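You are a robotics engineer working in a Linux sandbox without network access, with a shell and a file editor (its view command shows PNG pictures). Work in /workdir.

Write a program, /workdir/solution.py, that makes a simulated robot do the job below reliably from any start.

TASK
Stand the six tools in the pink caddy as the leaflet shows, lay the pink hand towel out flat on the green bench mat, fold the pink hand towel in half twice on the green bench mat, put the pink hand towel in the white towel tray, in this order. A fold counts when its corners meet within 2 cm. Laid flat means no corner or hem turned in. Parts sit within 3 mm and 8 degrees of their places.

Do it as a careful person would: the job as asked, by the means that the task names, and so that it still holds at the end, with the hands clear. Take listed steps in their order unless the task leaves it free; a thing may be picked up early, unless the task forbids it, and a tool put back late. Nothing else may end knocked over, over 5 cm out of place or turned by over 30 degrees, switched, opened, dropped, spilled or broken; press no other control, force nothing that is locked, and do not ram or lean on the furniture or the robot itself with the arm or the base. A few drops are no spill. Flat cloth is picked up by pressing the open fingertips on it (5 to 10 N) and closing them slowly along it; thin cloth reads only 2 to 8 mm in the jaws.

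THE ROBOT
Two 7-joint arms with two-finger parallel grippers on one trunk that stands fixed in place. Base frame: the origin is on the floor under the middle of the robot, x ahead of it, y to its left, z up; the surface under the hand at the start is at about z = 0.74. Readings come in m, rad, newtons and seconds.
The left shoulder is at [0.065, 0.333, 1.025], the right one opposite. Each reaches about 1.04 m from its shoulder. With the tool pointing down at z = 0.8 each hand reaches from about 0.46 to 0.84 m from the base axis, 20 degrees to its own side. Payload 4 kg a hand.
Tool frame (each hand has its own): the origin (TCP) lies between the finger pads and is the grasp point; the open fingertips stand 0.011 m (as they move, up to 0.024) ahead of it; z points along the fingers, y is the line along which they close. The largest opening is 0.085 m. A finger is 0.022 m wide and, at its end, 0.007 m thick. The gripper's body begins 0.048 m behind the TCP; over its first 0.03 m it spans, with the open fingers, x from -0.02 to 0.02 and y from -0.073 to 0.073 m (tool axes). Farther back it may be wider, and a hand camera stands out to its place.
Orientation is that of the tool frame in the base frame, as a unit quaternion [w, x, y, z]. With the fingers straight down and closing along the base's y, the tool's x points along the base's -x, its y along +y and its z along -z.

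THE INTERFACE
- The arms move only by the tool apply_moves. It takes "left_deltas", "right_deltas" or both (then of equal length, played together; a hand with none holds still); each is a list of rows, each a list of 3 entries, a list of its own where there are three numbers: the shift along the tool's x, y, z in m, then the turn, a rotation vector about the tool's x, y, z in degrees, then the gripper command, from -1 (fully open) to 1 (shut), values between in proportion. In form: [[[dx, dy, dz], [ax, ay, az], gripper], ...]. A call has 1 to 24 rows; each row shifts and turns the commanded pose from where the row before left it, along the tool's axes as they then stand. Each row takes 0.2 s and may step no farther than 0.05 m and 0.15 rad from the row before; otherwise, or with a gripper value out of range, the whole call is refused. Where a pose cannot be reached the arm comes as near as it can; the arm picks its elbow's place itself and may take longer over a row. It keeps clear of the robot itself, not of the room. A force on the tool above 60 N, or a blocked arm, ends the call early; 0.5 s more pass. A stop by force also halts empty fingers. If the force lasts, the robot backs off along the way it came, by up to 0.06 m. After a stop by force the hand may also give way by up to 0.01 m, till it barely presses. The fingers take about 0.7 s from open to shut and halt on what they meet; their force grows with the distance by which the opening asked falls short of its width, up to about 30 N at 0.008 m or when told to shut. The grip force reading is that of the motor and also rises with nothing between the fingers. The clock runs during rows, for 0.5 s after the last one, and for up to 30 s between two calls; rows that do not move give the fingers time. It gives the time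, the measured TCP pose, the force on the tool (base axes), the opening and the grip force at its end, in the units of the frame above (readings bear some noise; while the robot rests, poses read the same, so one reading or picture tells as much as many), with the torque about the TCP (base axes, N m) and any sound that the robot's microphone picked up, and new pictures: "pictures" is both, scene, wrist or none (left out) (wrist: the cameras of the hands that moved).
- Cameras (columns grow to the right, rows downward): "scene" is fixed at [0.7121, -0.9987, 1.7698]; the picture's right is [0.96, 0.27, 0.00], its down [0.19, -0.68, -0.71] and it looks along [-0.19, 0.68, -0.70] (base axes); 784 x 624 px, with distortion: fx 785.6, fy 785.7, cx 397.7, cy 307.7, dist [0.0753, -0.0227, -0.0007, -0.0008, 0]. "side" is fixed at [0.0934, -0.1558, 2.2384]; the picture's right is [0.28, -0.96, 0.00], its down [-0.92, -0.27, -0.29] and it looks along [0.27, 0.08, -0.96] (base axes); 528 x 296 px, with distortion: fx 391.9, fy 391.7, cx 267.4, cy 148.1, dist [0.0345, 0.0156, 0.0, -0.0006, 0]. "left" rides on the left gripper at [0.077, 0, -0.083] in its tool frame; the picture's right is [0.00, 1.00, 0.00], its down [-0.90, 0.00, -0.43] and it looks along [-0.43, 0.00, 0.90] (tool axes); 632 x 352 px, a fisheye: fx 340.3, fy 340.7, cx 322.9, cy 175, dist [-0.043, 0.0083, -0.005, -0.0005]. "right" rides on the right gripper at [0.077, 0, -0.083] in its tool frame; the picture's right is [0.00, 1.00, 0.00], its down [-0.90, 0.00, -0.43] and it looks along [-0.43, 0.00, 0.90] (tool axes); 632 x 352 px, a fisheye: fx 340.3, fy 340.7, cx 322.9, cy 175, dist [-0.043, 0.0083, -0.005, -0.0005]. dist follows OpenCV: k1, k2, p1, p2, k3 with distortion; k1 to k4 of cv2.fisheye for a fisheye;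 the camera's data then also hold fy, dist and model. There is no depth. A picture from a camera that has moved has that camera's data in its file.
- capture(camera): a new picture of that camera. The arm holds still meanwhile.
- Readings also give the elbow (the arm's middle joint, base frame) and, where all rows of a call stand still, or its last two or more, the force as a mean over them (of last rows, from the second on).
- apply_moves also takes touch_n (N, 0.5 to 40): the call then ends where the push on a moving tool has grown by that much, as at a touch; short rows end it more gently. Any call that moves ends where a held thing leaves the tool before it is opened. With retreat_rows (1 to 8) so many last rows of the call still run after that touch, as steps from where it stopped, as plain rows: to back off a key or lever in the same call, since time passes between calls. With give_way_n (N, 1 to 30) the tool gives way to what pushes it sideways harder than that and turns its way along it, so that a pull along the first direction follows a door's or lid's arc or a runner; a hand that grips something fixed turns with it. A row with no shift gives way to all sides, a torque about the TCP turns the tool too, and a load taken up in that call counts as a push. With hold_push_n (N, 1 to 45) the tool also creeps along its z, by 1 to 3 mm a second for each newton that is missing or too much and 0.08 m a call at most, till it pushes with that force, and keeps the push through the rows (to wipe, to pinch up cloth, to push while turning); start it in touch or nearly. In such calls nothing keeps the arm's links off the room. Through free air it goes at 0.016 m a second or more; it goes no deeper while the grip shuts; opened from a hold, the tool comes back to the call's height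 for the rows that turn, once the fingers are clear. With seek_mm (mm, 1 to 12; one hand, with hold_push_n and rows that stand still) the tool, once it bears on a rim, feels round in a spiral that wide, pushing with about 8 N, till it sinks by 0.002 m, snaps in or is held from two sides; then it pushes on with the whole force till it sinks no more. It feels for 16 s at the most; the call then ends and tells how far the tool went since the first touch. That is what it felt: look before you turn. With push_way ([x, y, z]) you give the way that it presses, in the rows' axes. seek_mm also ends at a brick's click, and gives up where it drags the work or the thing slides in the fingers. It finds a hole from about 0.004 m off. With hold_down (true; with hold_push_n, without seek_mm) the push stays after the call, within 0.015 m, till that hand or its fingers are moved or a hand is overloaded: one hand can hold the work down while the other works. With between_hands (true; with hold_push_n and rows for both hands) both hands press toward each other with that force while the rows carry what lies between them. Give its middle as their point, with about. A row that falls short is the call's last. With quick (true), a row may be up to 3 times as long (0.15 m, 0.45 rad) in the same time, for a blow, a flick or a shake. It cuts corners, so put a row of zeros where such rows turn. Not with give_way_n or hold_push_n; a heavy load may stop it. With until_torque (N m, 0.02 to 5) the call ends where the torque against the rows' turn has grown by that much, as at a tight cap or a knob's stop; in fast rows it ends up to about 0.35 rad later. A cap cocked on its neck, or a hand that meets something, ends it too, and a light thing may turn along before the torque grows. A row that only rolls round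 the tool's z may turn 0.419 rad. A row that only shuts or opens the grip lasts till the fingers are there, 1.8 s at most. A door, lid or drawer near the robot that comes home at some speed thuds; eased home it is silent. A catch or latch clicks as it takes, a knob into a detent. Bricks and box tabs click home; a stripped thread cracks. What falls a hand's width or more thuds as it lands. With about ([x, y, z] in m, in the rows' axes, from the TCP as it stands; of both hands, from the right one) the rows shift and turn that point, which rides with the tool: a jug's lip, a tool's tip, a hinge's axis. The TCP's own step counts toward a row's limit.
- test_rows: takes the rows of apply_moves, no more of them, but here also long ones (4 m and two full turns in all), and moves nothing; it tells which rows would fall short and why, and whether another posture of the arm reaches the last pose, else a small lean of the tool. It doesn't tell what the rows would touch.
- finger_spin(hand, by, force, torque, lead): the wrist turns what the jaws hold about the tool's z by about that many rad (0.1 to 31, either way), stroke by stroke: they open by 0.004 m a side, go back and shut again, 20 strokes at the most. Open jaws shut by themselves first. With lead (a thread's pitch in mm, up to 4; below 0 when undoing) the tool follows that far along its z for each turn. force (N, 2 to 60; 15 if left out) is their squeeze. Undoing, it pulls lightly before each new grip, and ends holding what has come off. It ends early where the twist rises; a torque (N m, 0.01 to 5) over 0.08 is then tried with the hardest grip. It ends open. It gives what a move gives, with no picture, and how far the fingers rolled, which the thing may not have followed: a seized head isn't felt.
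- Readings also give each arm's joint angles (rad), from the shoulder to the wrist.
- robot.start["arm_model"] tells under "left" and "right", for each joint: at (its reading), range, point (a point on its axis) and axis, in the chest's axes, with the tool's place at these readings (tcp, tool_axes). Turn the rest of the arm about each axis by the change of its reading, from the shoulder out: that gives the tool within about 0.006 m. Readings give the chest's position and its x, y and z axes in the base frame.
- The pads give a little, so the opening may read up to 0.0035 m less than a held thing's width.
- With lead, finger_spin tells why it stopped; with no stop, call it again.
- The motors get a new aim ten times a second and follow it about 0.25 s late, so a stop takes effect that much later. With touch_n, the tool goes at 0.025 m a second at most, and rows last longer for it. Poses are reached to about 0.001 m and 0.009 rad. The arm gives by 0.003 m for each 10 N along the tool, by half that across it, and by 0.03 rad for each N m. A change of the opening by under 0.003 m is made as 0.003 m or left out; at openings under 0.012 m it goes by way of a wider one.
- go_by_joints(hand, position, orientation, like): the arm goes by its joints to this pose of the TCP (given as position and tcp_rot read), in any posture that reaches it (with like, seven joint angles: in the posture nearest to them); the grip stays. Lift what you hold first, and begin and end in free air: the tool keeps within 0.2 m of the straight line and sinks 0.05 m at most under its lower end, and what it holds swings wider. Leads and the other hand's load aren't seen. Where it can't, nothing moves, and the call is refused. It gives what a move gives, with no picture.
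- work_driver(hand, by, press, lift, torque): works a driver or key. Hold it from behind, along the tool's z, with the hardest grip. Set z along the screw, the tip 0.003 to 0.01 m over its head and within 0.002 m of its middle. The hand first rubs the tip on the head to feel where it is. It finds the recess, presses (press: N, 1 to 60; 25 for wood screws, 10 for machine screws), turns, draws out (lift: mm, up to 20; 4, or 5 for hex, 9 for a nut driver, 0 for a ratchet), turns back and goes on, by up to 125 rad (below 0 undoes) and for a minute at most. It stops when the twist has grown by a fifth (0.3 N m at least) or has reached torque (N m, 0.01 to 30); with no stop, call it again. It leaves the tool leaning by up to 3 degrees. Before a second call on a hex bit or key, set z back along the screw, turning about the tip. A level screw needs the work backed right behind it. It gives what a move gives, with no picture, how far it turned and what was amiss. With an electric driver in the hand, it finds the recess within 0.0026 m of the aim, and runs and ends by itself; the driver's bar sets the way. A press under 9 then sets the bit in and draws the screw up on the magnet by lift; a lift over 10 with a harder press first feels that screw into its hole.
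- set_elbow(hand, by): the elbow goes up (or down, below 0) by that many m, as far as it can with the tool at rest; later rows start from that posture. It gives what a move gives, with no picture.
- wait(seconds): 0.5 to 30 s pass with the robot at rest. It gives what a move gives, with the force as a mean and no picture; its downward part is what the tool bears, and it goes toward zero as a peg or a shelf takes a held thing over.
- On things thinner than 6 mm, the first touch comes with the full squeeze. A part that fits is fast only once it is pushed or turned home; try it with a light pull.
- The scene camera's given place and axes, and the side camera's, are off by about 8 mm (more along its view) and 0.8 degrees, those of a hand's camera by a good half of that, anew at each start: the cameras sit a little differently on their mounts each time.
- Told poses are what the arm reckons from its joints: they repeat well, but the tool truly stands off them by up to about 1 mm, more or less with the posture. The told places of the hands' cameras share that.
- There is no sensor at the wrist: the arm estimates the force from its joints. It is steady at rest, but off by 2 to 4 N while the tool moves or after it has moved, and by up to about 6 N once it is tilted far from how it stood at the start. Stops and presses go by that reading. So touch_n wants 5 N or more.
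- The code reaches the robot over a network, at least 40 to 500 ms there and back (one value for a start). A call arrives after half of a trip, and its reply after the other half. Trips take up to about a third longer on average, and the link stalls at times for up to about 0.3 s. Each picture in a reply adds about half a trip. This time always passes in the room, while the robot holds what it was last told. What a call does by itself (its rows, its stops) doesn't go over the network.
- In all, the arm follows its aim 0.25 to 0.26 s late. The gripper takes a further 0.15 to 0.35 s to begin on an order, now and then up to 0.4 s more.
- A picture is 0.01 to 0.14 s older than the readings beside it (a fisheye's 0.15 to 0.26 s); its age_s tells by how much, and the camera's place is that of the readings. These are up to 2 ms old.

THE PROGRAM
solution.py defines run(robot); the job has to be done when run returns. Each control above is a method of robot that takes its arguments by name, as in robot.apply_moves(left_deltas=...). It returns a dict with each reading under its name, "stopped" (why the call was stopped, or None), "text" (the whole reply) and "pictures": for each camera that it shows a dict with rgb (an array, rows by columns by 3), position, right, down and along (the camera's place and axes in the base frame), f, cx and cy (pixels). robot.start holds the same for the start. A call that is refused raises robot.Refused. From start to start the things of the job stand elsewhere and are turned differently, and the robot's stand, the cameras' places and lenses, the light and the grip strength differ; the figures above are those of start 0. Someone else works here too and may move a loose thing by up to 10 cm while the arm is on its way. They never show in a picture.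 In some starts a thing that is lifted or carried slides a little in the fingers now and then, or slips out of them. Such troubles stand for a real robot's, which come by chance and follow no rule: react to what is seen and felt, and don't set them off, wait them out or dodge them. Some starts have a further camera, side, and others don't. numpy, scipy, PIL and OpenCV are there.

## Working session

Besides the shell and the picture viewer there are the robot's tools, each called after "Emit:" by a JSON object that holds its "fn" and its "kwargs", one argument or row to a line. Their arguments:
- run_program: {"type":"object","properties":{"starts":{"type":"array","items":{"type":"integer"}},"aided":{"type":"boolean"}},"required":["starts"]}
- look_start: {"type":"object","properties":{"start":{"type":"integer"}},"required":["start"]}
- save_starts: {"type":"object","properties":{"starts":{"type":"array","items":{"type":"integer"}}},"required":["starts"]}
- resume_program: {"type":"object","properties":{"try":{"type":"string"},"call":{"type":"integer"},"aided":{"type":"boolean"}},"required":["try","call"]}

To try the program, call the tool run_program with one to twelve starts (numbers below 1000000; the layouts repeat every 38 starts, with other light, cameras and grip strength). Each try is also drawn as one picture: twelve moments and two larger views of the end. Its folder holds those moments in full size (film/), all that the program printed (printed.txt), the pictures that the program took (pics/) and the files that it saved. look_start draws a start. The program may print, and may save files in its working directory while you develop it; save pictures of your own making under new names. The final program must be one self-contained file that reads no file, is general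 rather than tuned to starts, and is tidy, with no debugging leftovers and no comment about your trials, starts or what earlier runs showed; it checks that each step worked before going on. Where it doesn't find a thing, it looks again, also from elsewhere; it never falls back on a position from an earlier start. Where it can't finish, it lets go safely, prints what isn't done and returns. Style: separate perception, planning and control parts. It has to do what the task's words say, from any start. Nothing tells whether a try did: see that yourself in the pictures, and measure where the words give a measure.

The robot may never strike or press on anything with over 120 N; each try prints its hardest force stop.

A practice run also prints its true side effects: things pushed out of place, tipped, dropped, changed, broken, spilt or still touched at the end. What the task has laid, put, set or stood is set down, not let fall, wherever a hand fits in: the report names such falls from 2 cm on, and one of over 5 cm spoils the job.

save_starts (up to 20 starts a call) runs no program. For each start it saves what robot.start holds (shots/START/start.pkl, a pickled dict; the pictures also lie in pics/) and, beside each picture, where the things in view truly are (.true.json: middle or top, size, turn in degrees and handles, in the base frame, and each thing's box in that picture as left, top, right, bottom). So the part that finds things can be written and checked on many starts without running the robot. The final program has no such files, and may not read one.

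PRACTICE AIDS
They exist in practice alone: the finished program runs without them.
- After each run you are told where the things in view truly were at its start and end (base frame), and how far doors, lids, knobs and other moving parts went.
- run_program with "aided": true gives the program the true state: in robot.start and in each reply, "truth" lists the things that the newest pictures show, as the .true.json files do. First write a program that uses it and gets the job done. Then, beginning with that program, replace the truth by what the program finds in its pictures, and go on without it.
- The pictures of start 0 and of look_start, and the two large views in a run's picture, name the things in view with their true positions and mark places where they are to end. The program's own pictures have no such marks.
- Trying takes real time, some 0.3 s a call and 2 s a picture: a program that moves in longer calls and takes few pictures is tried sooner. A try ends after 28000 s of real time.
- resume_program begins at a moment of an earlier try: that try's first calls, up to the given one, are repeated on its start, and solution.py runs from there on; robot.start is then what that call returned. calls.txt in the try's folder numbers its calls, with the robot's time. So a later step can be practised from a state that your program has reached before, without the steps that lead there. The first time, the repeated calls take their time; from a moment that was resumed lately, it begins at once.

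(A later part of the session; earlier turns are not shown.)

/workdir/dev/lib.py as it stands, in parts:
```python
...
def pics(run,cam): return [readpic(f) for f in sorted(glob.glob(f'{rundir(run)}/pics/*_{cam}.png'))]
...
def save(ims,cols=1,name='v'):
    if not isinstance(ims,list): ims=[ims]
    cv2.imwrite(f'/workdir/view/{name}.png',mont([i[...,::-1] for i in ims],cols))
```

Emit:
{"fn": "run_program", "kwargs": {
  "starts": [409,379,361556,359121,88754,215742,126197,695107,638918,580144,507370,853953],
  "aided": false
}}

```text
start 409: the program ran to its end; ended at 0 s after 0 calls; force stops 0; side effects: none; picture: runs/075_start409/film.png
truly, at the start (base frame, m): manicure caddy middle [0.787, -0.335, 0.76], turned -127.0 degrees; almond oil bottle middle [0.65, -0.186, 0.784], turned -128.0 degrees; shine block middle [0.6, -0.249, 0.789], turned -128.0 degrees; glass nail file middle [0.625, -0.218, 0.806], turned -128.0 degrees; dusting brush middle [0.766, -0.169, 0.789], turned -9.0 degrees; corrector pen middle [0.677, -0.154, 0.8], turned -128.0 degrees; balm stick middle [0.701, -0.122, 0.781], turned -128.0 degrees; pink hand towel middle [0.499, -0.595, 0.758], its own corners [[0.511, -0.565, 0.743], [0.397, -0.595, 0.744], [0.561, -0.73, 0.743], [0.662, -0.585, 0.745]], 41% lying open; green bench mat top [0.508, -0.536, 0.74], turned -135.0 degrees; towel tray top [0.321, -0.715, 0.744], turned -158.0 degrees; left manicure caddy parts board middle [0.663, -0.169, 0.752], turned -128.0 degrees; white towel tray middle [0.321, -0.715, 0.755], turned -158.0 degrees; manicure caddy leaflet middle [0.779, -0.764, 0.873], turned -154.0 degrees
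truly, at the end (base frame, m): manicure caddy middle [0.787, -0.335, 0.76], turned -127.0 degrees; almond oil bottle middle [0.65, -0.186, 0.784], turned -128.0 degrees; shine block middle [0.6, -0.249, 0.789], turned -128.0 degrees; glass nail file middle [0.625, -0.218, 0.806], turned -128.0 degrees; dusting brush middle [0.766, -0.169, 0.789], turned -9.0 degrees; corrector pen middle [0.677, -0.154, 0.8], turned -128.0 degrees; balm stick middle [0.701, -0.122, 0.781], turned -128.0 degrees; pink hand towel middle [0.499, -0.595, 0.758], its own corners [[0.511, -0.565, 0.743], [0.397, -0.595, 0.744], [0.561, -0.73, 0.743], [0.662, -0.585, 0.745]], 41% lying open; green bench mat top [0.508, -0.536, 0.74], turned -135.0 degrees; towel tray top [0.321, -0.715, 0.744], turned -158.0 degrees; left manicure caddy parts board middle [0.663, -0.169, 0.752], turned -128.0 degrees; white towel tray middle [0.321, -0.715, 0.755], turned -158.0 degrees; manicure caddy leaflet middle [0.779, -0.764, 0.873], turned -154.0 degrees
Stopped, as the bench stands at a slant, where only one hand reaches the mat. Not done: standing the almond oil bottle in the caddy; standing the shine block in the caddy; standing the dusting brush in the caddy; standing the glass nail file in the caddy; standing the balm stick in the caddy; standing the corrector pen in the caddy; laying the towel out flat; folding it twice; putting it in the tray.

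start 379: the program ran to its end; ended at 575 s after 242 calls; force stops 0; side effects: none; picture: runs/075_start379/film.png
truly, at the start (base frame, m): manicure caddy middle [0.641, 0.192, 0.76], turned -89.0 degrees; almond oil bottle middle [0.449, 0.182, 0.78], turned 84.0 degrees; shine block middle [0.508, 0.158, 0.789], turned -90.0 degrees; glass nail file middle [0.508, 0.198, 0.806], turned -90.0 degrees; dusting brush middle [0.564, 0.192, 0.789], turned 5.0 degrees; corrector pen middle [0.509, 0.28, 0.8], turned -90.0 degrees; balm stick middle [0.508, 0.32, 0.781], turned -90.0 degrees; pink hand towel middle [0.579, -0.05, 0.758], its own corners [[0.564, -0.017, 0.743], [0.515, -0.13, 0.743], [0.709, -0.157, 0.743], [0.694, 0.073, 0.757]], 44% lying open; green bench mat top [0.638, -0.07, 0.74], turned -90.0 degrees; towel tray top [0.616, -0.312, 0.744], turned -98.0 degrees; left manicure caddy parts board middle [0.508, 0.26, 0.752], turned -90.0 degrees; white towel tray middle [0.616, -0.312, 0.755], turned -98.0 degrees
truly, at the end (base frame, m): manicure caddy middle [0.641, 0.192, 0.76], turned -89.0 degrees; almond oil bottle middle [0.64, 0.287, 0.792], turned 85.0 degrees; shine block middle [0.641, 0.247, 0.797], turned -89.0 degrees; glass nail file middle [0.639, 0.211, 0.815], turned -89.0 degrees; dusting brush middle [0.642, 0.175, 0.802], turned -30.0 degrees; corrector pen middle [0.644, 0.137, 0.808], turned -89.0 degrees; balm stick middle [0.643, 0.098, 0.789], turned -90.0 degrees; pink hand towel middle [0.612, -0.336, 0.759], its own corners [[0.552, -0.24, 0.752], [0.554, -0.263, 0.751], [0.539, -0.27, 0.747], [0.546, -0.249, 0.768]], 27% lying open; green bench mat top [0.638, -0.07, 0.74], turned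 -90.0 degrees; towel tray top [0.616, -0.313, 0.744], turned -98.0 degrees; left manicure caddy parts board middle [0.506, 0.26, 0.752], turned -90.0 degrees; white towel tray middle [0.616, -0.313, 0.755], turned -98.0 degrees

start 361556: the program ran to its end; ended at 676 s after 271 calls; force stops 0; side effects: none; picture: runs/075_start361556/film.png
truly, at the start (base frame, m): manicure caddy middle [0.573, 0.343, 0.76], turned 90.0 degrees; almond oil bottle middle [0.352, 0.248, 0.78], turned 87.0 degrees; shine block middle [0.413, 0.123, 0.789], turned -94.0 degrees; glass nail file middle [0.416, 0.163, 0.806], turned -94.0 degrees; dusting brush middle [0.466, 0.127, 0.789], turned -142.0 degrees; corrector pen middle [0.423, 0.245, 0.8], turned -94.0 degrees; balm stick middle [0.424, 0.285, 0.781], turned -94.0 degrees; pink hand towel middle [0.46, -0.14, 0.759], its own corners [[0.454, -0.104, 0.743], [0.386, -0.21, 0.743], [0.575, -0.218, 0.759], [0.589, -0.026, 0.744]], 40% lying open; green bench mat top [0.538, -0.12, 0.74], turned -90.0 degrees; towel tray top [0.507, -0.337, 0.744], turned -84.0 degrees; left manicure caddy parts board middle [0.42, 0.225, 0.752], turned -94.0 degrees; white towel tray middle [0.507, -0.337, 0.755], turned -84.0 degrees
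truly, at the end (base frame, m): manicure caddy middle [0.568, 0.338, 0.76], turned 89.0 degrees; almond oil bottle middle [0.567, 0.243, 0.792], turned 87.0 degrees; shine block middle [0.567, 0.283, 0.797], turned -91.0 degrees; glass nail file middle [0.567, 0.32, 0.815], turned -91.0 degrees; dusting brush middle [0.568, 0.355, 0.802], turned -151.0 degrees; corrector pen middle [0.57, 0.391, 0.808], turned -151.0 degrees; balm stick middle [0.569, 0.432, 0.789], turned 89.0 degrees; pink hand towel middle [0.506, -0.346, 0.757], its own corners [[0.418, -0.285, 0.76], [0.416, -0.288, 0.749], [0.411, -0.303, 0.747], [0.424, -0.288, 0.765]], 26% lying open; green bench mat top [0.538, -0.12, 0.74], turned -90.0 degrees; towel tray top [0.507, -0.337, 0.744], turned -84.0 degrees; left manicure caddy parts board middle [0.419, 0.225, 0.752], turned -94.0 degrees; white towel tray middle [0.507, -0.337, 0.755], turned -84.0 degrees

start 359121: the program ran to its end; ended at 675 s after 263 calls; force stops 0; side effects: none; picture: runs/075_start359121/film.png
truly, at the start (base frame, m): manicure caddy middle [0.625, 0.325, 0.76], turned 109.0 degrees; almond oil bottle middle [0.4, 0.407, 0.78], turned 159.0 degrees; shine block middle [0.518, 0.265, 0.785], turned 115.0 degrees; glass nail file middle [0.458, 0.298, 0.806], turned -90.0 degrees; dusting brush middle [0.511, 0.49, 0.789], turned 99.0 degrees; corrector pen middle [0.459, 0.38, 0.8], turned -90.0 degrees; balm stick middle [0.458, 0.42, 0.781], turned -90.0 degrees; pink hand towel middle [0.568, -0.018, 0.757], its own corners [[0.559, 0.007, 0.743], [0.502, -0.093, 0.744], [0.713, -0.047, 0.743], [0.604, 0.098, 0.754]], 38% lying open; green bench mat top [0.588, 0.03, 0.74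], turned -90.0 degrees; towel tray top [0.548, -0.299, 0.744], turned -115.0 degrees; left manicure caddy parts board middle [0.458, 0.36, 0.752], turned -90.0 degrees; white towel tray middle [0.548, -0.299, 0.755], turned -115.0 degrees
truly, at the end (base frame, m): manicure caddy middle [0.622, 0.322, 0.76], turned 106.0 degrees; almond oil bottle middle [0.648, 0.23, 0.792], turned 150.0 degrees; shine block middle [0.637, 0.269, 0.797], turned 106.0 degrees; glass nail file middle [0.628, 0.305, 0.815], turned -74.0 degrees; dusting brush middle [0.617, 0.338, 0.802], turned 106.0 degrees; corrector pen middle [0.608, 0.373, 0.808], turned -134.0 degrees; balm stick middle [0.596, 0.412, 0.789], turned -74.0 degrees; pink hand towel middle [0.541, -0.303, 0.757], its own corners [[0.64, -0.28, 0.751], [0.651, -0.278, 0.753], [0.646, -0.292, 0.761], [0.643, -0.288, 0.749]], 26% lying open; green bench mat top [0.588, 0.03, 0.74], turned -90.0 degrees; towel tray top [0.548, -0.299, 0.744], turned -115.0 degrees; left manicure caddy parts board middle [0.457, 0.36, 0.752], turned -90.0 degrees; white towel tray middle [0.548, -0.299, 0.755], turned -115.0 degrees

start 88754: the program ran to its end; ended at 100 s after 26 calls; force stops 0; side effects: none; picture: runs/075_start88754/film.png
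truly, at the start (base frame, m): manicure caddy middle [0.573, 0.344, 0.76], turned 90.0 degrees; almond oil bottle middle [0.352, 0.249, 0.78], turned 87.0 degrees; shine block middle [0.413, 0.123, 0.789], turned -94.0 degrees; glass nail file middle [0.416, 0.163, 0.806], turned -94.0 degrees; dusting brush middle [0.466, 0.127, 0.789], turned -142.0 degrees; corrector pen middle [0.423, 0.245, 0.8], turned -94.0 degrees; balm stick middle [0.424, 0.285, 0.781], turned -94.0 degrees; pink hand towel middle [0.46, -0.14, 0.759], its own corners [[0.454, -0.104, 0.743], [0.386, -0.21, 0.743], [0.575, -0.218, 0.759], [0.589, -0.026, 0.744]], 40% lying open; green bench mat top [0.538, -0.12, 0.74], turned -90.0 degrees; towel tray top [0.507, -0.337, 0.744], turned -84.0 degrees; white towel tray middle [0.507, -0.337, 0.755], turned -84.0 degrees; left manicure caddy parts board middle [0.42, 0.225, 0.752], turned -94.0 degrees
truly, at the end (base frame, m): manicure caddy middle [0.573, 0.344, 0.76], turned 90.0 degrees; almond oil bottle middle [0.352, 0.249, 0.78], turned 87.0 degrees; shine block middle [0.413, 0.123, 0.789], turned -94.0 degrees; glass nail file middle [0.416, 0.163, 0.806], turned -94.0 degrees; dusting brush middle [0.466, 0.127, 0.789], turned -142.0 degrees; corrector pen middle [0.423, 0.245, 0.8], turned -94.0 degrees; balm stick middle [0.424, 0.285, 0.781], turned -94.0 degrees; pink hand towel middle [0.46, -0.14, 0.759], its own corners [[0.454, -0.104, 0.743], [0.386, -0.21, 0.743], [0.575, -0.218, 0.759], [0.589, -0.026, 0.744]], 40% lying open; green bench mat top [0.538, -0.12, 0.74], turned -90.0 degrees; towel tray top [0.507, -0.337, 0.744], turned -84.0 degrees; left manicure caddy parts board middle [0.42, 0.225, 0.752],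 turned -94.0 degrees; white towel tray middle [0.507, -0.337, 0.755], turned -84.0 degrees
Stopped, as the hand's camera could not be set against the caddy. Not done: standing the almond oil bottle in the caddy; standing the shine block in the caddy; standing the dusting brush in the caddy; standing the glass nail file in the caddy; standing the balm stick in the caddy; standing the corrector pen in the caddy; laying the towel out flat; folding it twice; putting it in the tray.

start 215742: the program ran to its end; ended at 644 s after 265 calls; force stops 0; side effects: none; picture: runs/075_start215742/film.png
truly, at the start (base frame, m): manicure caddy middle [0.607, 0.305, 0.76], turned -96.0 degrees; almond oil bottle middle [0.516, 0.324, 0.78], turned 120.0 degrees; shine block middle [0.4, 0.248, 0.785], turned -36.0 degrees; glass nail file middle [0.458, 0.298, 0.806], turned -90.0 degrees; dusting brush middle [0.406, 0.301, 0.789], turned -58.0 degrees; corrector pen middle [0.459, 0.38, 0.8], turned -90.0 degrees; balm stick middle [0.458, 0.42, 0.781], turned -90.0 degrees; pink hand towel middle [0.538, 0.057, 0.757], its own corners [[0.526, 0.089, 0.743], [0.459, -0.013, 0.743], [0.662, 0.002, 0.748], [0.667, 0.175, 0.744]], 44% lying open; green bench mat top [0.588, 0.03, 0.74], turned -90.0 degrees; towel tray top [0.617, -0.324, 0.744], turned -78.0 degrees; left manicure caddy parts board middle [0.458, 0.36, 0.752], turned -90.0 degrees; white towel tray middle [0.617, -0.324, 0.755], turned -78.0 degrees
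truly, at the end (base frame, m): manicure caddy middle [0.607, 0.305, 0.76], turned -96.0 degrees; almond oil bottle middle [0.618, 0.399, 0.792], turned 114.0 degrees; shine block middle [0.613, 0.359, 0.797], turned -6.0 degrees; glass nail file middle [0.608, 0.323, 0.815], turned -96.0 degrees; dusting brush middle [0.606, 0.287, 0.802], turned -37.0 degrees; corrector pen middle [0.603, 0.25, 0.808], turned -96.0 degrees; balm stick middle [0.597, 0.211, 0.789], turned -96.0 degrees; pink hand towel middle [0.611, -0.33, 0.757], its own corners [[0.509, -0.298, 0.747], [0.517, -0.293, 0.767], [0.511, -0.294, 0.758], [0.514, -0.28, 0.753]], 27% lying open; green bench mat top [0.588, 0.03, 0.74], turned -90.0 degrees; towel tray top [0.617, -0.324, 0.744], turned -78.0 degrees; left manicure caddy parts board middle [0.459, 0.36, 0.752], turned -90.0 degrees; white towel tray middle [0.617, -0.324, 0.755], turned -78.0 degrees

start 126197: the program ran to its end; ended at 699 s after 290 calls; force stops 0; side effects: none; picture: runs/075_start126197/film.png
truly, at the start (base frame, m): manicure caddy middle [0.641, 0.192, 0.76], turned -89.0 degrees; almond oil bottle middle [0.449, 0.182, 0.78], turned 84.0 degrees; shine block middle [0.508, 0.158, 0.789], turned -90.0 degrees; glass nail file middle [0.508, 0.198, 0.806], turned -90.0 degrees; dusting brush middle [0.564, 0.192, 0.789], turned 5.0 degrees; corrector pen middle [0.509, 0.28, 0.8], turned -90.0 degrees; balm stick middle [0.508, 0.32, 0.781], turned -90.0 degrees; pink hand towel middle [0.579, -0.05, 0.758], its own corners [[0.564, -0.017, 0.743], [0.515, -0.13, 0.743], [0.709, -0.157, 0.743], [0.694, 0.073, 0.757]], 44% lying open; green bench mat top [0.638, -0.07, 0.74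], turned -90.0 degrees; towel tray top [0.616, -0.312, 0.744], turned -98.0 degrees; white towel tray middle [0.616, -0.312, 0.755], turned -98.0 degrees; left manicure caddy parts board middle [0.508, 0.26, 0.752], turned -90.0 degrees
truly, at the end (base frame, m): manicure caddy middle [0.641, 0.192, 0.76], turned -89.0 degrees; almond oil bottle middle [0.64, 0.287, 0.792], turned 85.0 degrees; shine block middle [0.64, 0.247, 0.797], turned -89.0 degrees; glass nail file middle [0.641, 0.21, 0.815], turned -89.0 degrees; dusting brush middle [0.641, 0.175, 0.802], turned 31.0 degrees; corrector pen middle [0.643, 0.137, 0.808], turned -89.0 degrees; balm stick middle [0.642, 0.098, 0.789], turned -90.0 degrees; pink hand towel middle [0.608, -0.34, 0.759], its own corners [[0.522, -0.264, 0.748], [0.532, -0.281, 0.751], [0.522, -0.29, 0.747], [0.53, -0.269, 0.758]], 25% lying open; green bench mat top [0.638, -0.07, 0.74], turned -90.0 degrees; towel tray top [0.616, -0.316, 0.744], turned -97.0 degrees; left manicure caddy parts board middle [0.508, 0.26, 0.752], turned -90.0 degrees; white towel tray middle [0.616, -0.316, 0.755], turned -97.0 degrees

start 695107: the program ran to its end; ended at 683 s after 261 calls; force stops 0; side effects: none; picture: runs/075_start695107/film.png
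truly, at the start (base frame, m): manicure caddy middle [0.658, 0.207, 0.76], turned 49.0 degrees; almond oil bottle middle [0.402, 0.188, 0.78], turned 56.0 degrees; shine block middle [0.465, 0.153, 0.789], turned -89.0 degrees; glass nail file middle [0.465, 0.193, 0.806], turned -89.0 degrees; dusting brush middle [0.482, 0.397, 0.789], turned 160.0 degrees; corrector pen middle [0.465, 0.275, 0.8], turned -89.0 degrees; balm stick middle [0.463, 0.315, 0.781], turned -89.0 degrees; pink hand towel middle [0.577, -0.134, 0.757], its own corners [[0.571, -0.095, 0.743], [0.489, -0.185, 0.743], [0.696, -0.231, 0.743], [0.722, -0.033, 0.745]], 46% lying open; green bench mat top [0.588, -0.07, 0.74], turned -90.0 degrees; towel tray top [0.559, -0.392, 0.744], turned -113.0 degrees; left manicure caddy parts board middle [0.464, 0.255, 0.752], turned -89.0 degrees; white towel tray middle [0.559, -0.392, 0.755], turned -113.0 degrees
truly, at the end (base frame, m): manicure caddy middle [0.658, 0.207, 0.76], turned 49.0 degrees; almond oil bottle middle [0.595, 0.136, 0.792], turned 48.0 degrees; shine block middle [0.621, 0.165, 0.797], turned -131.0 degrees; glass nail file middle [0.646, 0.194, 0.815], turned -131.0 degrees; dusting brush middle [0.669, 0.22, 0.802], turned 169.0 degrees; corrector pen middle [0.696, 0.248, 0.808], turned -71.0 degrees; balm stick middle [0.72, 0.277, 0.789], turned -131.0 degrees; pink hand towel middle [0.551, -0.4, 0.757], its own corners [[0.651, -0.37, 0.752], [0.658, -0.371, 0.757], [0.651, -0.377, 0.763], [0.652, -0.381, 0.748]], 26% lying open; green bench mat top [0.588, -0.07, 0.74], turned -90.0 degrees; towel tray top [0.559, -0.392, 0.744], turned -113.0 degrees; left manicure caddy parts board middle [0.463, 0.255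, 0.752], turned -89.0 degrees; white towel tray middle [0.559, -0.392, 0.755], turned -113.0 degrees

start 638918: the program ran to its end; ended at 649 s after 264 calls; force stops 0; side effects: none; picture: runs/075_start638918/film.png
truly, at the start (base frame, m): manicure caddy middle [0.573, 0.344, 0.76], turned 90.0 degrees; almond oil bottle middle [0.352, 0.249, 0.78], turned 87.0 degrees; shine block middle [0.413, 0.123, 0.789], turned -94.0 degrees; glass nail file middle [0.416, 0.163, 0.806], turned -94.0 degrees; dusting brush middle [0.466, 0.127, 0.789], turned -142.0 degrees; corrector pen middle [0.423, 0.245, 0.8], turned -94.0 degrees; balm stick middle [0.424, 0.285, 0.781], turned -94.0 degrees; pink hand towel middle [0.46, -0.14, 0.759], its own corners [[0.454, -0.104, 0.743], [0.386, -0.21, 0.743], [0.575, -0.218, 0.759], [0.589, -0.026, 0.744]], 40% lying open; green bench mat top [0.538, -0.12, 0.74], turned -90.0 degrees; towel tray top [0.507, -0.337, 0.744], turned -84.0 degrees; left manicure caddy parts board middle [0.42, 0.225, 0.752], turned -94.0 degrees; white towel tray middle [0.507, -0.337, 0.755], turned -84.0 degrees
truly, at the end (base frame, m): manicure caddy middle [0.573, 0.344, 0.76], turned 90.0 degrees; almond oil bottle middle [0.572, 0.249, 0.792], turned 86.0 degrees; shine block middle [0.573, 0.289, 0.797], turned -90.0 degrees; glass nail file middle [0.572, 0.326, 0.815], turned -91.0 degrees; dusting brush middle [0.573, 0.361, 0.802], turned -151.0 degrees; corrector pen middle [0.575, 0.397, 0.808], turned -150.0 degrees; balm stick middle [0.574, 0.438, 0.789], turned 90.0 degrees; pink hand towel middle [0.502, -0.347, 0.757], its own corners [[0.405, -0.302, 0.759], [0.408, -0.295, 0.752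], [0.401, -0.311, 0.747], [0.412, -0.298, 0.764]], 26% lying open; green bench mat top [0.538, -0.12, 0.74], turned -90.0 degrees; towel tray top [0.507, -0.337, 0.744], turned -84.0 degrees; left manicure caddy parts board middle [0.419, 0.225, 0.752], turned -94.0 degrees; white towel tray middle [0.507, -0.337, 0.755], turned -84.0 degrees

start 580144: the program ran to its end; ended at 654 s after 262 calls; force stops 0; side effects: none; picture: runs/075_start580144/film.png
truly, at the start (base frame, m): manicure caddy middle [0.576, 0.248, 0.76], turned 39.0 degrees; almond oil bottle middle [0.407, 0.182, 0.784], turned -89.0 degrees; shine block middle [0.348, 0.149, 0.785], turned -50.0 degrees; glass nail file middle [0.407, 0.141, 0.806], turned -89.0 degrees; dusting brush middle [0.365, 0.338, 0.789], turned 154.0 degrees; corrector pen middle [0.407, 0.223, 0.8], turned -89.0 degrees; balm stick middle [0.405, 0.263, 0.781], turned -89.0 degrees; pink hand towel middle [0.451, -0.118, 0.76], its own corners [[0.443, -0.09, 0.743], [0.394, -0.196, 0.743], [0.594, -0.131, 0.746], [0.452, -0.004, 0.765]], 33% lying open; green bench mat top [0.538, -0.12, 0.74], turned -90.0 degrees; towel tray top [0.534, -0.489, 0.744], turned -86.0 degrees; left manicure caddy parts board middle [0.406, 0.203, 0.752], turned -89.0 degrees; white towel tray middle [0.534, -0.489, 0.755], turned -86.0 degrees; manicure caddy leaflet middle [0.869, -0.167, 0.873], turned -74.0 degrees
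truly, at the end (base frame, m): manicure caddy middle [0.576, 0.248, 0.76], turned 39.0 degrees; almond oil bottle middle [0.502, 0.188, 0.792], turned -81.0 degrees; shine block middle [0.533, 0.214, 0.797], turned -51.0 degrees; glass nail file middle [0.563, 0.236, 0.815], turned -141.0 degrees; dusting brush middle [0.589, 0.259, 0.802], turned 159.0 degrees; corrector pen middle [0.621, 0.283, 0.808], turned -81.0 degrees; balm stick middle [0.649, 0.307, 0.789], turned -141.0 degrees; pink hand towel middle [0.528, -0.496, 0.757], its own corners [[0.433, -0.449, 0.747], [0.437, -0.451, 0.765], [0.432, -0.454, 0.759], [0.435, -0.43, 0.755]], 27% lying open; green bench mat top [0.538, -0.12, 0.74], turned -90.0 degrees; towel tray top [0.534, -0.489, 0.744], turned -86.0 degrees; left manicure caddy parts board middle [0.406, 0.203, 0.752], turned -89.0 degrees; white towel tray middle [0.534, -0.489, 0.755], turned -86.0 degrees

start 507370: the program ran to its end; ended at 796 s after 301 calls; force stops 0; side effects: none; picture: runs/075_start507370/film.png
truly, at the start (base frame, m): manicure caddy middle [0.697, 0.286, 0.76], turned 45.0 degrees; almond oil bottle middle [0.519, 0.245, 0.784], turned -90.0 degrees; shine block middle [0.46, 0.225, 0.785], turned 10.0 degrees; glass nail file middle [0.519, 0.204, 0.806], turned -90.0 degrees; dusting brush middle [0.454, 0.39, 0.789], turned 143.0 degrees; corrector pen middle [0.52, 0.286, 0.8], turned -90.0 degrees; balm stick middle [0.519, 0.326, 0.781], turned -90.0 degrees; pink hand towel middle [0.609, -0.072, 0.759], its own corners [[0.608, -0.039, 0.743], [0.529, -0.134, 0.743], [0.709, -0.173, 0.759], [0.749, 0.029, 0.746]], 41% lying open; green bench mat top [0.638, -0.02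, 0.74], turned -90.0 degrees; towel tray top [0.589, -0.274, 0.744], turned -95.0 degrees; left manicure caddy parts board middle [0.519, 0.266, 0.752], turned -90.0 degrees; white towel tray middle [0.589, -0.274, 0.755], turned -95.0 degrees
truly, at the end (base frame, m): manicure caddy middle [0.678, 0.267, 0.76], turned 43.0 degrees; almond oil bottle middle [0.608, 0.202, 0.792], turned -74.0 degrees; shine block middle [0.637, 0.229, 0.797], turned 43.0 degrees; glass nail file middle [0.663, 0.255, 0.815], turned -137.0 degrees; dusting brush middle [0.69, 0.278, 0.802], turned 163.0 degrees; corrector pen middle [0.72, 0.304, 0.808], turned -77.0 degrees; balm stick middle [0.747, 0.33, 0.789], turned -137.0 degrees; pink hand towel middle [0.583, -0.278, 0.757], its own corners [[0.505, -0.201, 0.758], [0.512, -0.2, 0.751], [0.5, -0.212, 0.747], [0.514, -0.205, 0.764]], 26% lying open; green bench mat top [0.638, -0.02, 0.74], turned -90.0 degrees; towel tray top [0.589, -0.274, 0.744], turned -95.0 degrees; left manicure caddy parts board middle [0.518, 0.266, 0.752], turned -90.0 degrees; white towel tray middle [0.589, -0.274, 0.755], turned -95.0 degrees

start 853953: the program ran to its end; ended at 59 s after 14 calls; force stops 0; side effects: none; picture: runs/075_start853953/film.png
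truly, at the start (base frame, m): manicure caddy middle [0.709, 0.288, 0.76], turned -148.0 degrees; almond oil bottle middle [0.525, 0.283, 0.784], turned -87.0 degrees; shine block middle [0.472, 0.274, 0.785], turned -87.0 degrees; glass nail file middle [0.527, 0.242, 0.806], turned -87.0 degrees; dusting brush middle [0.45, 0.396, 0.789], turned -116.0 degrees; corrector pen middle [0.525, 0.324, 0.8], turned -87.0 degrees; balm stick middle [0.521, 0.364, 0.781], turned -87.0 degrees; pink hand towel middle [0.581, -0.04, 0.758], its own corners [[0.574, -0.004, 0.743], [0.513, -0.114, 0.743], [0.7, -0.161, 0.743], [0.706, 0.076, 0.745]], 45% lying open; green bench mat top [0.638, -0.02, 0.74], turned -90.0 degrees; towel tray top [0.589, -0.331, 0.744], turned -103.0 degrees; left manicure caddy parts board middle [0.524, 0.304, 0.752], turned -87.0 degrees; white towel tray middle [0.589, -0.331, 0.755], turned -103.0 degrees
truly, at the end (base frame, m): manicure caddy middle [0.709, 0.288, 0.76], turned -148.0 degrees; almond oil bottle middle [0.525, 0.283, 0.784], turned -87.0 degrees; shine block middle [0.472, 0.274, 0.785], turned -87.0 degrees; glass nail file middle [0.527, 0.242, 0.806], turned -87.0 degrees; dusting brush middle [0.45, 0.396, 0.789], turned -116.0 degrees; corrector pen middle [0.525, 0.324, 0.8], turned -87.0 degrees; balm stick middle [0.521, 0.364, 0.781], turned -87.0 degrees; pink hand towel middle [0.581, -0.04, 0.758], its own corners [[0.574, -0.004, 0.743], [0.513, -0.114, 0.743], [0.7, -0.161, 0.743], [0.706, 0.076, 0.745]], 45% lying open; green bench mat top [0.638, -0.02, 0.74], turned -90.0 degrees; towel tray top [0.589, -0.331, 0.744], turned -103.0 degrees; left manicure caddy parts board middle [0.524, 0.304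, 0.752], turned -87.0 degrees; white towel tray middle [0.589, -0.331, 0.755], turned -103.0 degrees
Stopped, as the caddy was not found. Not done: standing the almond oil bottle in the caddy; standing the shine block in the caddy; standing the dusting brush in the caddy; standing the glass nail file in the caddy; standing the balm stick in the caddy; standing the corrector pen in the caddy; laying the towel out flat; folding it twice; putting it in the tray.
```

```bash
cd /workdir && cat > dev/t63.py <<'E'
exec(open('/workdir/dev/L.py').read())
ims=[]
for run in ('075_start88754','075_start853953'):
    P=pics(run,'left'); print(run,[os.path.basename(p['file']) for p in P])
    ims+=[p['rgb'] for p in P[:6]]+[np.zeros_like(P[0]['rgb'])]*(6-len(P[:6]))
save(ims,3,'a')
E
timeout 100 python3 dev/t63.py; cat src/c_fit.py
```

```text
075_start88754 ['000_left.png', '005_left.png', '008_left.png', '011_left.png', '014_left.png', '017_left.png', '020_left.png', '023_left.png', '026_left.png', '029_left.png', '032_left.png', '035_left.png', '038_left.png']
075_start853953 ['000_left.png', '005_left.png', '008_left.png', '011_left.png', '014_left.png', '017_left.png', '020_left.png']


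# ---------------------------------------------------------------- fitting models to edges


@dataclass
class Sighting:
    """One thing in one view: where it is thought to be, and what may stand before it."""
    view: View
    shape: Shape
    pose: Pose
    others: dict = field(default_factory=dict)
    camera: Pose = None
    by_colour: bool = True


def in_sight(points, eye, things, swell=0.0):
    """Which of the points are hidden by none of the things (shapes with their poses)."""
    shown = np.ones(len(points), bool)
    for shape, pose in things.items():
        shown &= ~shape.hides(pose.to_local(eye), pose.to_local(points), swell)
    return shown


def expected_edges(sighting):
    """The visible edges of a thing: points, directions, colour, a point on their inner side, and kind."""
    shape, pose, camera = sighting.shape, sighting.pose, sighting.camera or sighting.view.pose
    eye = pose.to_local(camera.p)
    edges = []
    lines = [(solid, solid.outline(eye, shape.spacing), "outline") for solid in shape.solids]
    if getattr(shape, "creased", None):
        lines.append((shape.creased, shape.creased.creases(eye, shape.spacing / 2), "crease"))
    for solid, (points, along), kind in lines:
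        shown = in_sight(pose.to_world(points), camera.p, sighting.others, 0.0005)
        for other in shape.solids:
            if other is not solid:
                shown &= ~other.hides(eye, points, -0.0004)
        edges.append((points[shown], along[shown], solid.colour, solid.centre, kind))
    for rim in shape.holes:
        points, along = points_along(rim, np.roll(rim, -1, axis=0), 0.002)
        shown = in_sight(pose.to_world(points), camera.p, sighting.others, 0.0015)
        edges.append((points[shown], along[shown], shape.solids[0].colour, rim.mean(axis=0), "hole"))
    return [edge for edge in edges if len(edge[0])]


def measure_edges(sighting, reach):
    """Seeks each expected edge point across its edge, up to reach pixels away.

    Gives the points in the thing's frame, their normals in the picture, where along these each
    was found, and how clearly (0 to 1).
    """
    view, pose = sighting.view, sighting.pose
    steps = np.arange(-reach - 2.5, reach + 2.51, 0.5)
    found = [(np.zeros((0, 3)), np.zeros((0, 2)), np.zeros(0), np.zeros(0))]
    for points, along, colour, middle, kind in expected_edges(sighting):
        pixels = view.project(pose.to_world(points), sighting.camera)
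        tangent = unit(view.project(pose.to_world(points + 1e-4 * along), sighting.camera) - pixels)
        normal = tangent[:, ::-1] * [1, -1]
        inward = view.project(pose.to_world(points + 0.01 * (middle - points)), sighting.camera) - pixels
        normal *= np.where(((normal * inward).sum(axis=1) > 0) == (kind == "hole"), 1, -1)[:, None]
        keep = np.min([sample(view.usable, pixels + t * normal) for t in (-3, 3)], axis=0) > 0.99
        if not keep.any():
            continue
        points, pixels, tangent, normal = points[keep], pixels[keep], tangent[keep], normal[keep]
        line = pixels[:, None] + steps[:, None] * normal[:, None]
        profile = np.mean([sample(view.image, line + t * tangent[:, None]) for t in (-1, 0, 1)], axis=0)
        change = profile[:, 6:-4] - profile[:, 4:-6]
        level = profile[:, :-10].mean(axis=-1) + profile[:, 10:].mean(axis=-1) + 30
        match = colour_match(view.tones(profile), colour)
        if not sighting.by_colour:
            slope, gate = np.linalg.norm(change, axis=-1), 1.0
        elif kind == "hole":
            slope, gate = np.maximum(-change.mean(axis=-1), 0), match[:, :-10]
        elif kind == "crease":
            slope, gate = np.linalg.norm(change, axis=-1), match[:, :-10] * match[:, 10:]
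        else:
            slope, gate = np.linalg.norm(change, axis=-1), match[:, :-10] * (1 - match[:, 10:])
        peak = slope >= ndimage.maximum_filter1d(slope, 3, axis=1, mode="constant", cval=np.inf)
        clarity = np.minimum(slope / level / 0.02, 4.0) * gate * peak
        best = np.argmax(clarity * np.exp(-0.5 * (steps[5:-5] / reach) ** 2), axis=1).clip(1, slope.shape[1] - 2)
        rows = np.arange(len(best))
        before, top, after = (slope[rows, best + k] for k in (-1, 0, 1))
        offset = steps[5:-5][best] + 0.25 * np.clip((after - before) / (2 * top - before - after + 1e-6), -1, 1)
        found.append((points, normal, (pixels * normal).sum(axis=1) + offset, np.minimum(clarity[rows, best], 1.0)))
    return [np.concatenate(column) for column in zip(*found)]


def edge_evidence(sighting, poses, blur=1, lengthwise=0.4):
    """How clearly (0 to 1) the picture shows the thing's edges at each of these poses.

    Edges along the thing's length count for less, as they tell less.
    """
    view, edges = sighting.view, expected_edges(sighting) or [(np.zeros((1, 3)), UP[None])]
    points, along = (np.vstack([edge[k] for edge in edges]) for k in (0, 1))
    weight = np.where(np.abs(along[:, 2]) < 0.5, 1.0, lengthwise)
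    pixels, ahead = (view.project([pose.to_world(p) for pose in poses]) for p in (points, points + 1e-4 * along))
    tangent = unit(ahead - pixels)
    normal = tangent[..., ::-1] * [1, -1]
    before, after = (np.mean([sample(view.image, pixels + side * normal + t * tangent) for t in (-1.5, 0, 1.5)], axis=0)
                     for side in (-blur, blur))
    clarity = np.minimum(np.linalg.norm(after - before, axis=-1) / (before + after + 30).mean(axis=-1) / 0.08, 1)
    weight = weight * sample(view.usable, pixels)
    return (clarity * weight).sum(axis=1) / (weight.sum(axis=1) + 2)


@dataclass
class Fit:
    """The unknowns that were found, and how many edge points were expected and were met."""
    values: np.ndarray
    expected: int
    met: int

    @property
    def share(self):
        return self.met / max(self.expected, 1)


def fit_edges(sightings_for, leeway, reaches=(8, 5, 3, 2)):
    """Finds the unknowns (zero give or take leeway) that lay the expected edges on the seen ones."""
    leeway = np.array(leeway, float)
    x = np.zeros(len(leeway))
    for reach in reaches:
        measured = [measure_edges(sighting, reach) for sighting in sightings_for(x * leeway)]
        clarity = np.concatenate([m[3] for m in measured])

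        def misfit(x):
            return np.concatenate([(s.view.project(s.pose.to_world(points), s.camera) * normal).sum(axis=1) - place
                                   for s, (points, normal, place, _) in zip(sightings_for(x * leeway), measured)])

        error = misfit(x)
        J = np.array([(misfit(x + 1e-3 * e) - error) / 1e-3 for e in np.eye(len(x))]).T
        step = np.zeros(len(x))
        for scale in np.geomspace(reach, max(0.5, reach / 5), 6):
            weight = clarity / (1 + ((error + J @ step) / scale) ** 2) ** 2
            step = -np.linalg.solve(J.T @ (J * weight[:, None]) + np.eye(len(x)), J.T @ (weight * error) + x)
        x = x + step
    return Fit(x * leeway, len(error), int(((np.abs(error + J @ step) < 1.2) & (clarity > 0.3)).sum()))


def slid(pose, values):
    """The pose after a shift (x, y) and a turn in the bench's plane."""
    return Pose(pose.p + [values[0], values[1], 0], rot("z", math.degrees(values[2])) @ pose.R)


def without(things, *shapes):
    return {shape: pose for shape, pose in things.items() if shape not in shapes and shape is not MAT}


def track(shape, pose, views, things, reaches=(8, 5, 3, 2), leeway=(0.004, 0.004, 0.1)):
    """Refines the pose of a thing on the bench. Gives the pose and the fit."""
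    others = without(things, shape)
    if isinstance(shape, Tool) and shape.symmetry == ROUND and pose.R[2, 2] > 0.9:
        leeway = (leeway[0], leeway[1], 1e-4)
    fit = fit_edges(lambda x: [Sighting(view, shape, slid(pose, x), others) for view in views], leeway, reaches)
    return slid(pose, fit.values), fit


def calibrate(views, things, loose, reaches=(14, 10, 7, 5, 3, 2, 2)):
    """Finds how a camera sits off its told place, from the edges of caddy and mat.

    The poses of the loose things are found along with it. Gives the error, these poses and the fit.
    """
    def poses(x):
        return {shape: slid(things[shape], x[6 + 3 * k:]) for k, shape in enumerate(loose)}

    def sightings(x):
        placed = {**things, **poses(x)}
        return [Sighting(view, shape, placed[shape], without(things, shape), view.told.nudged(x[:6]))
                for view in views for shape in (CADDY, MAT)]

    leeways = [(0.005,) * 3, (0.01,) * 3] + [(0.01, 0.01, 1e-4 if shape is MAT else 0.03) for shape in loose]
    fit = fit_edges(sightings, np.concatenate(leeways), reaches)
    return fit.values[:6], poses(fit.values), fit
```

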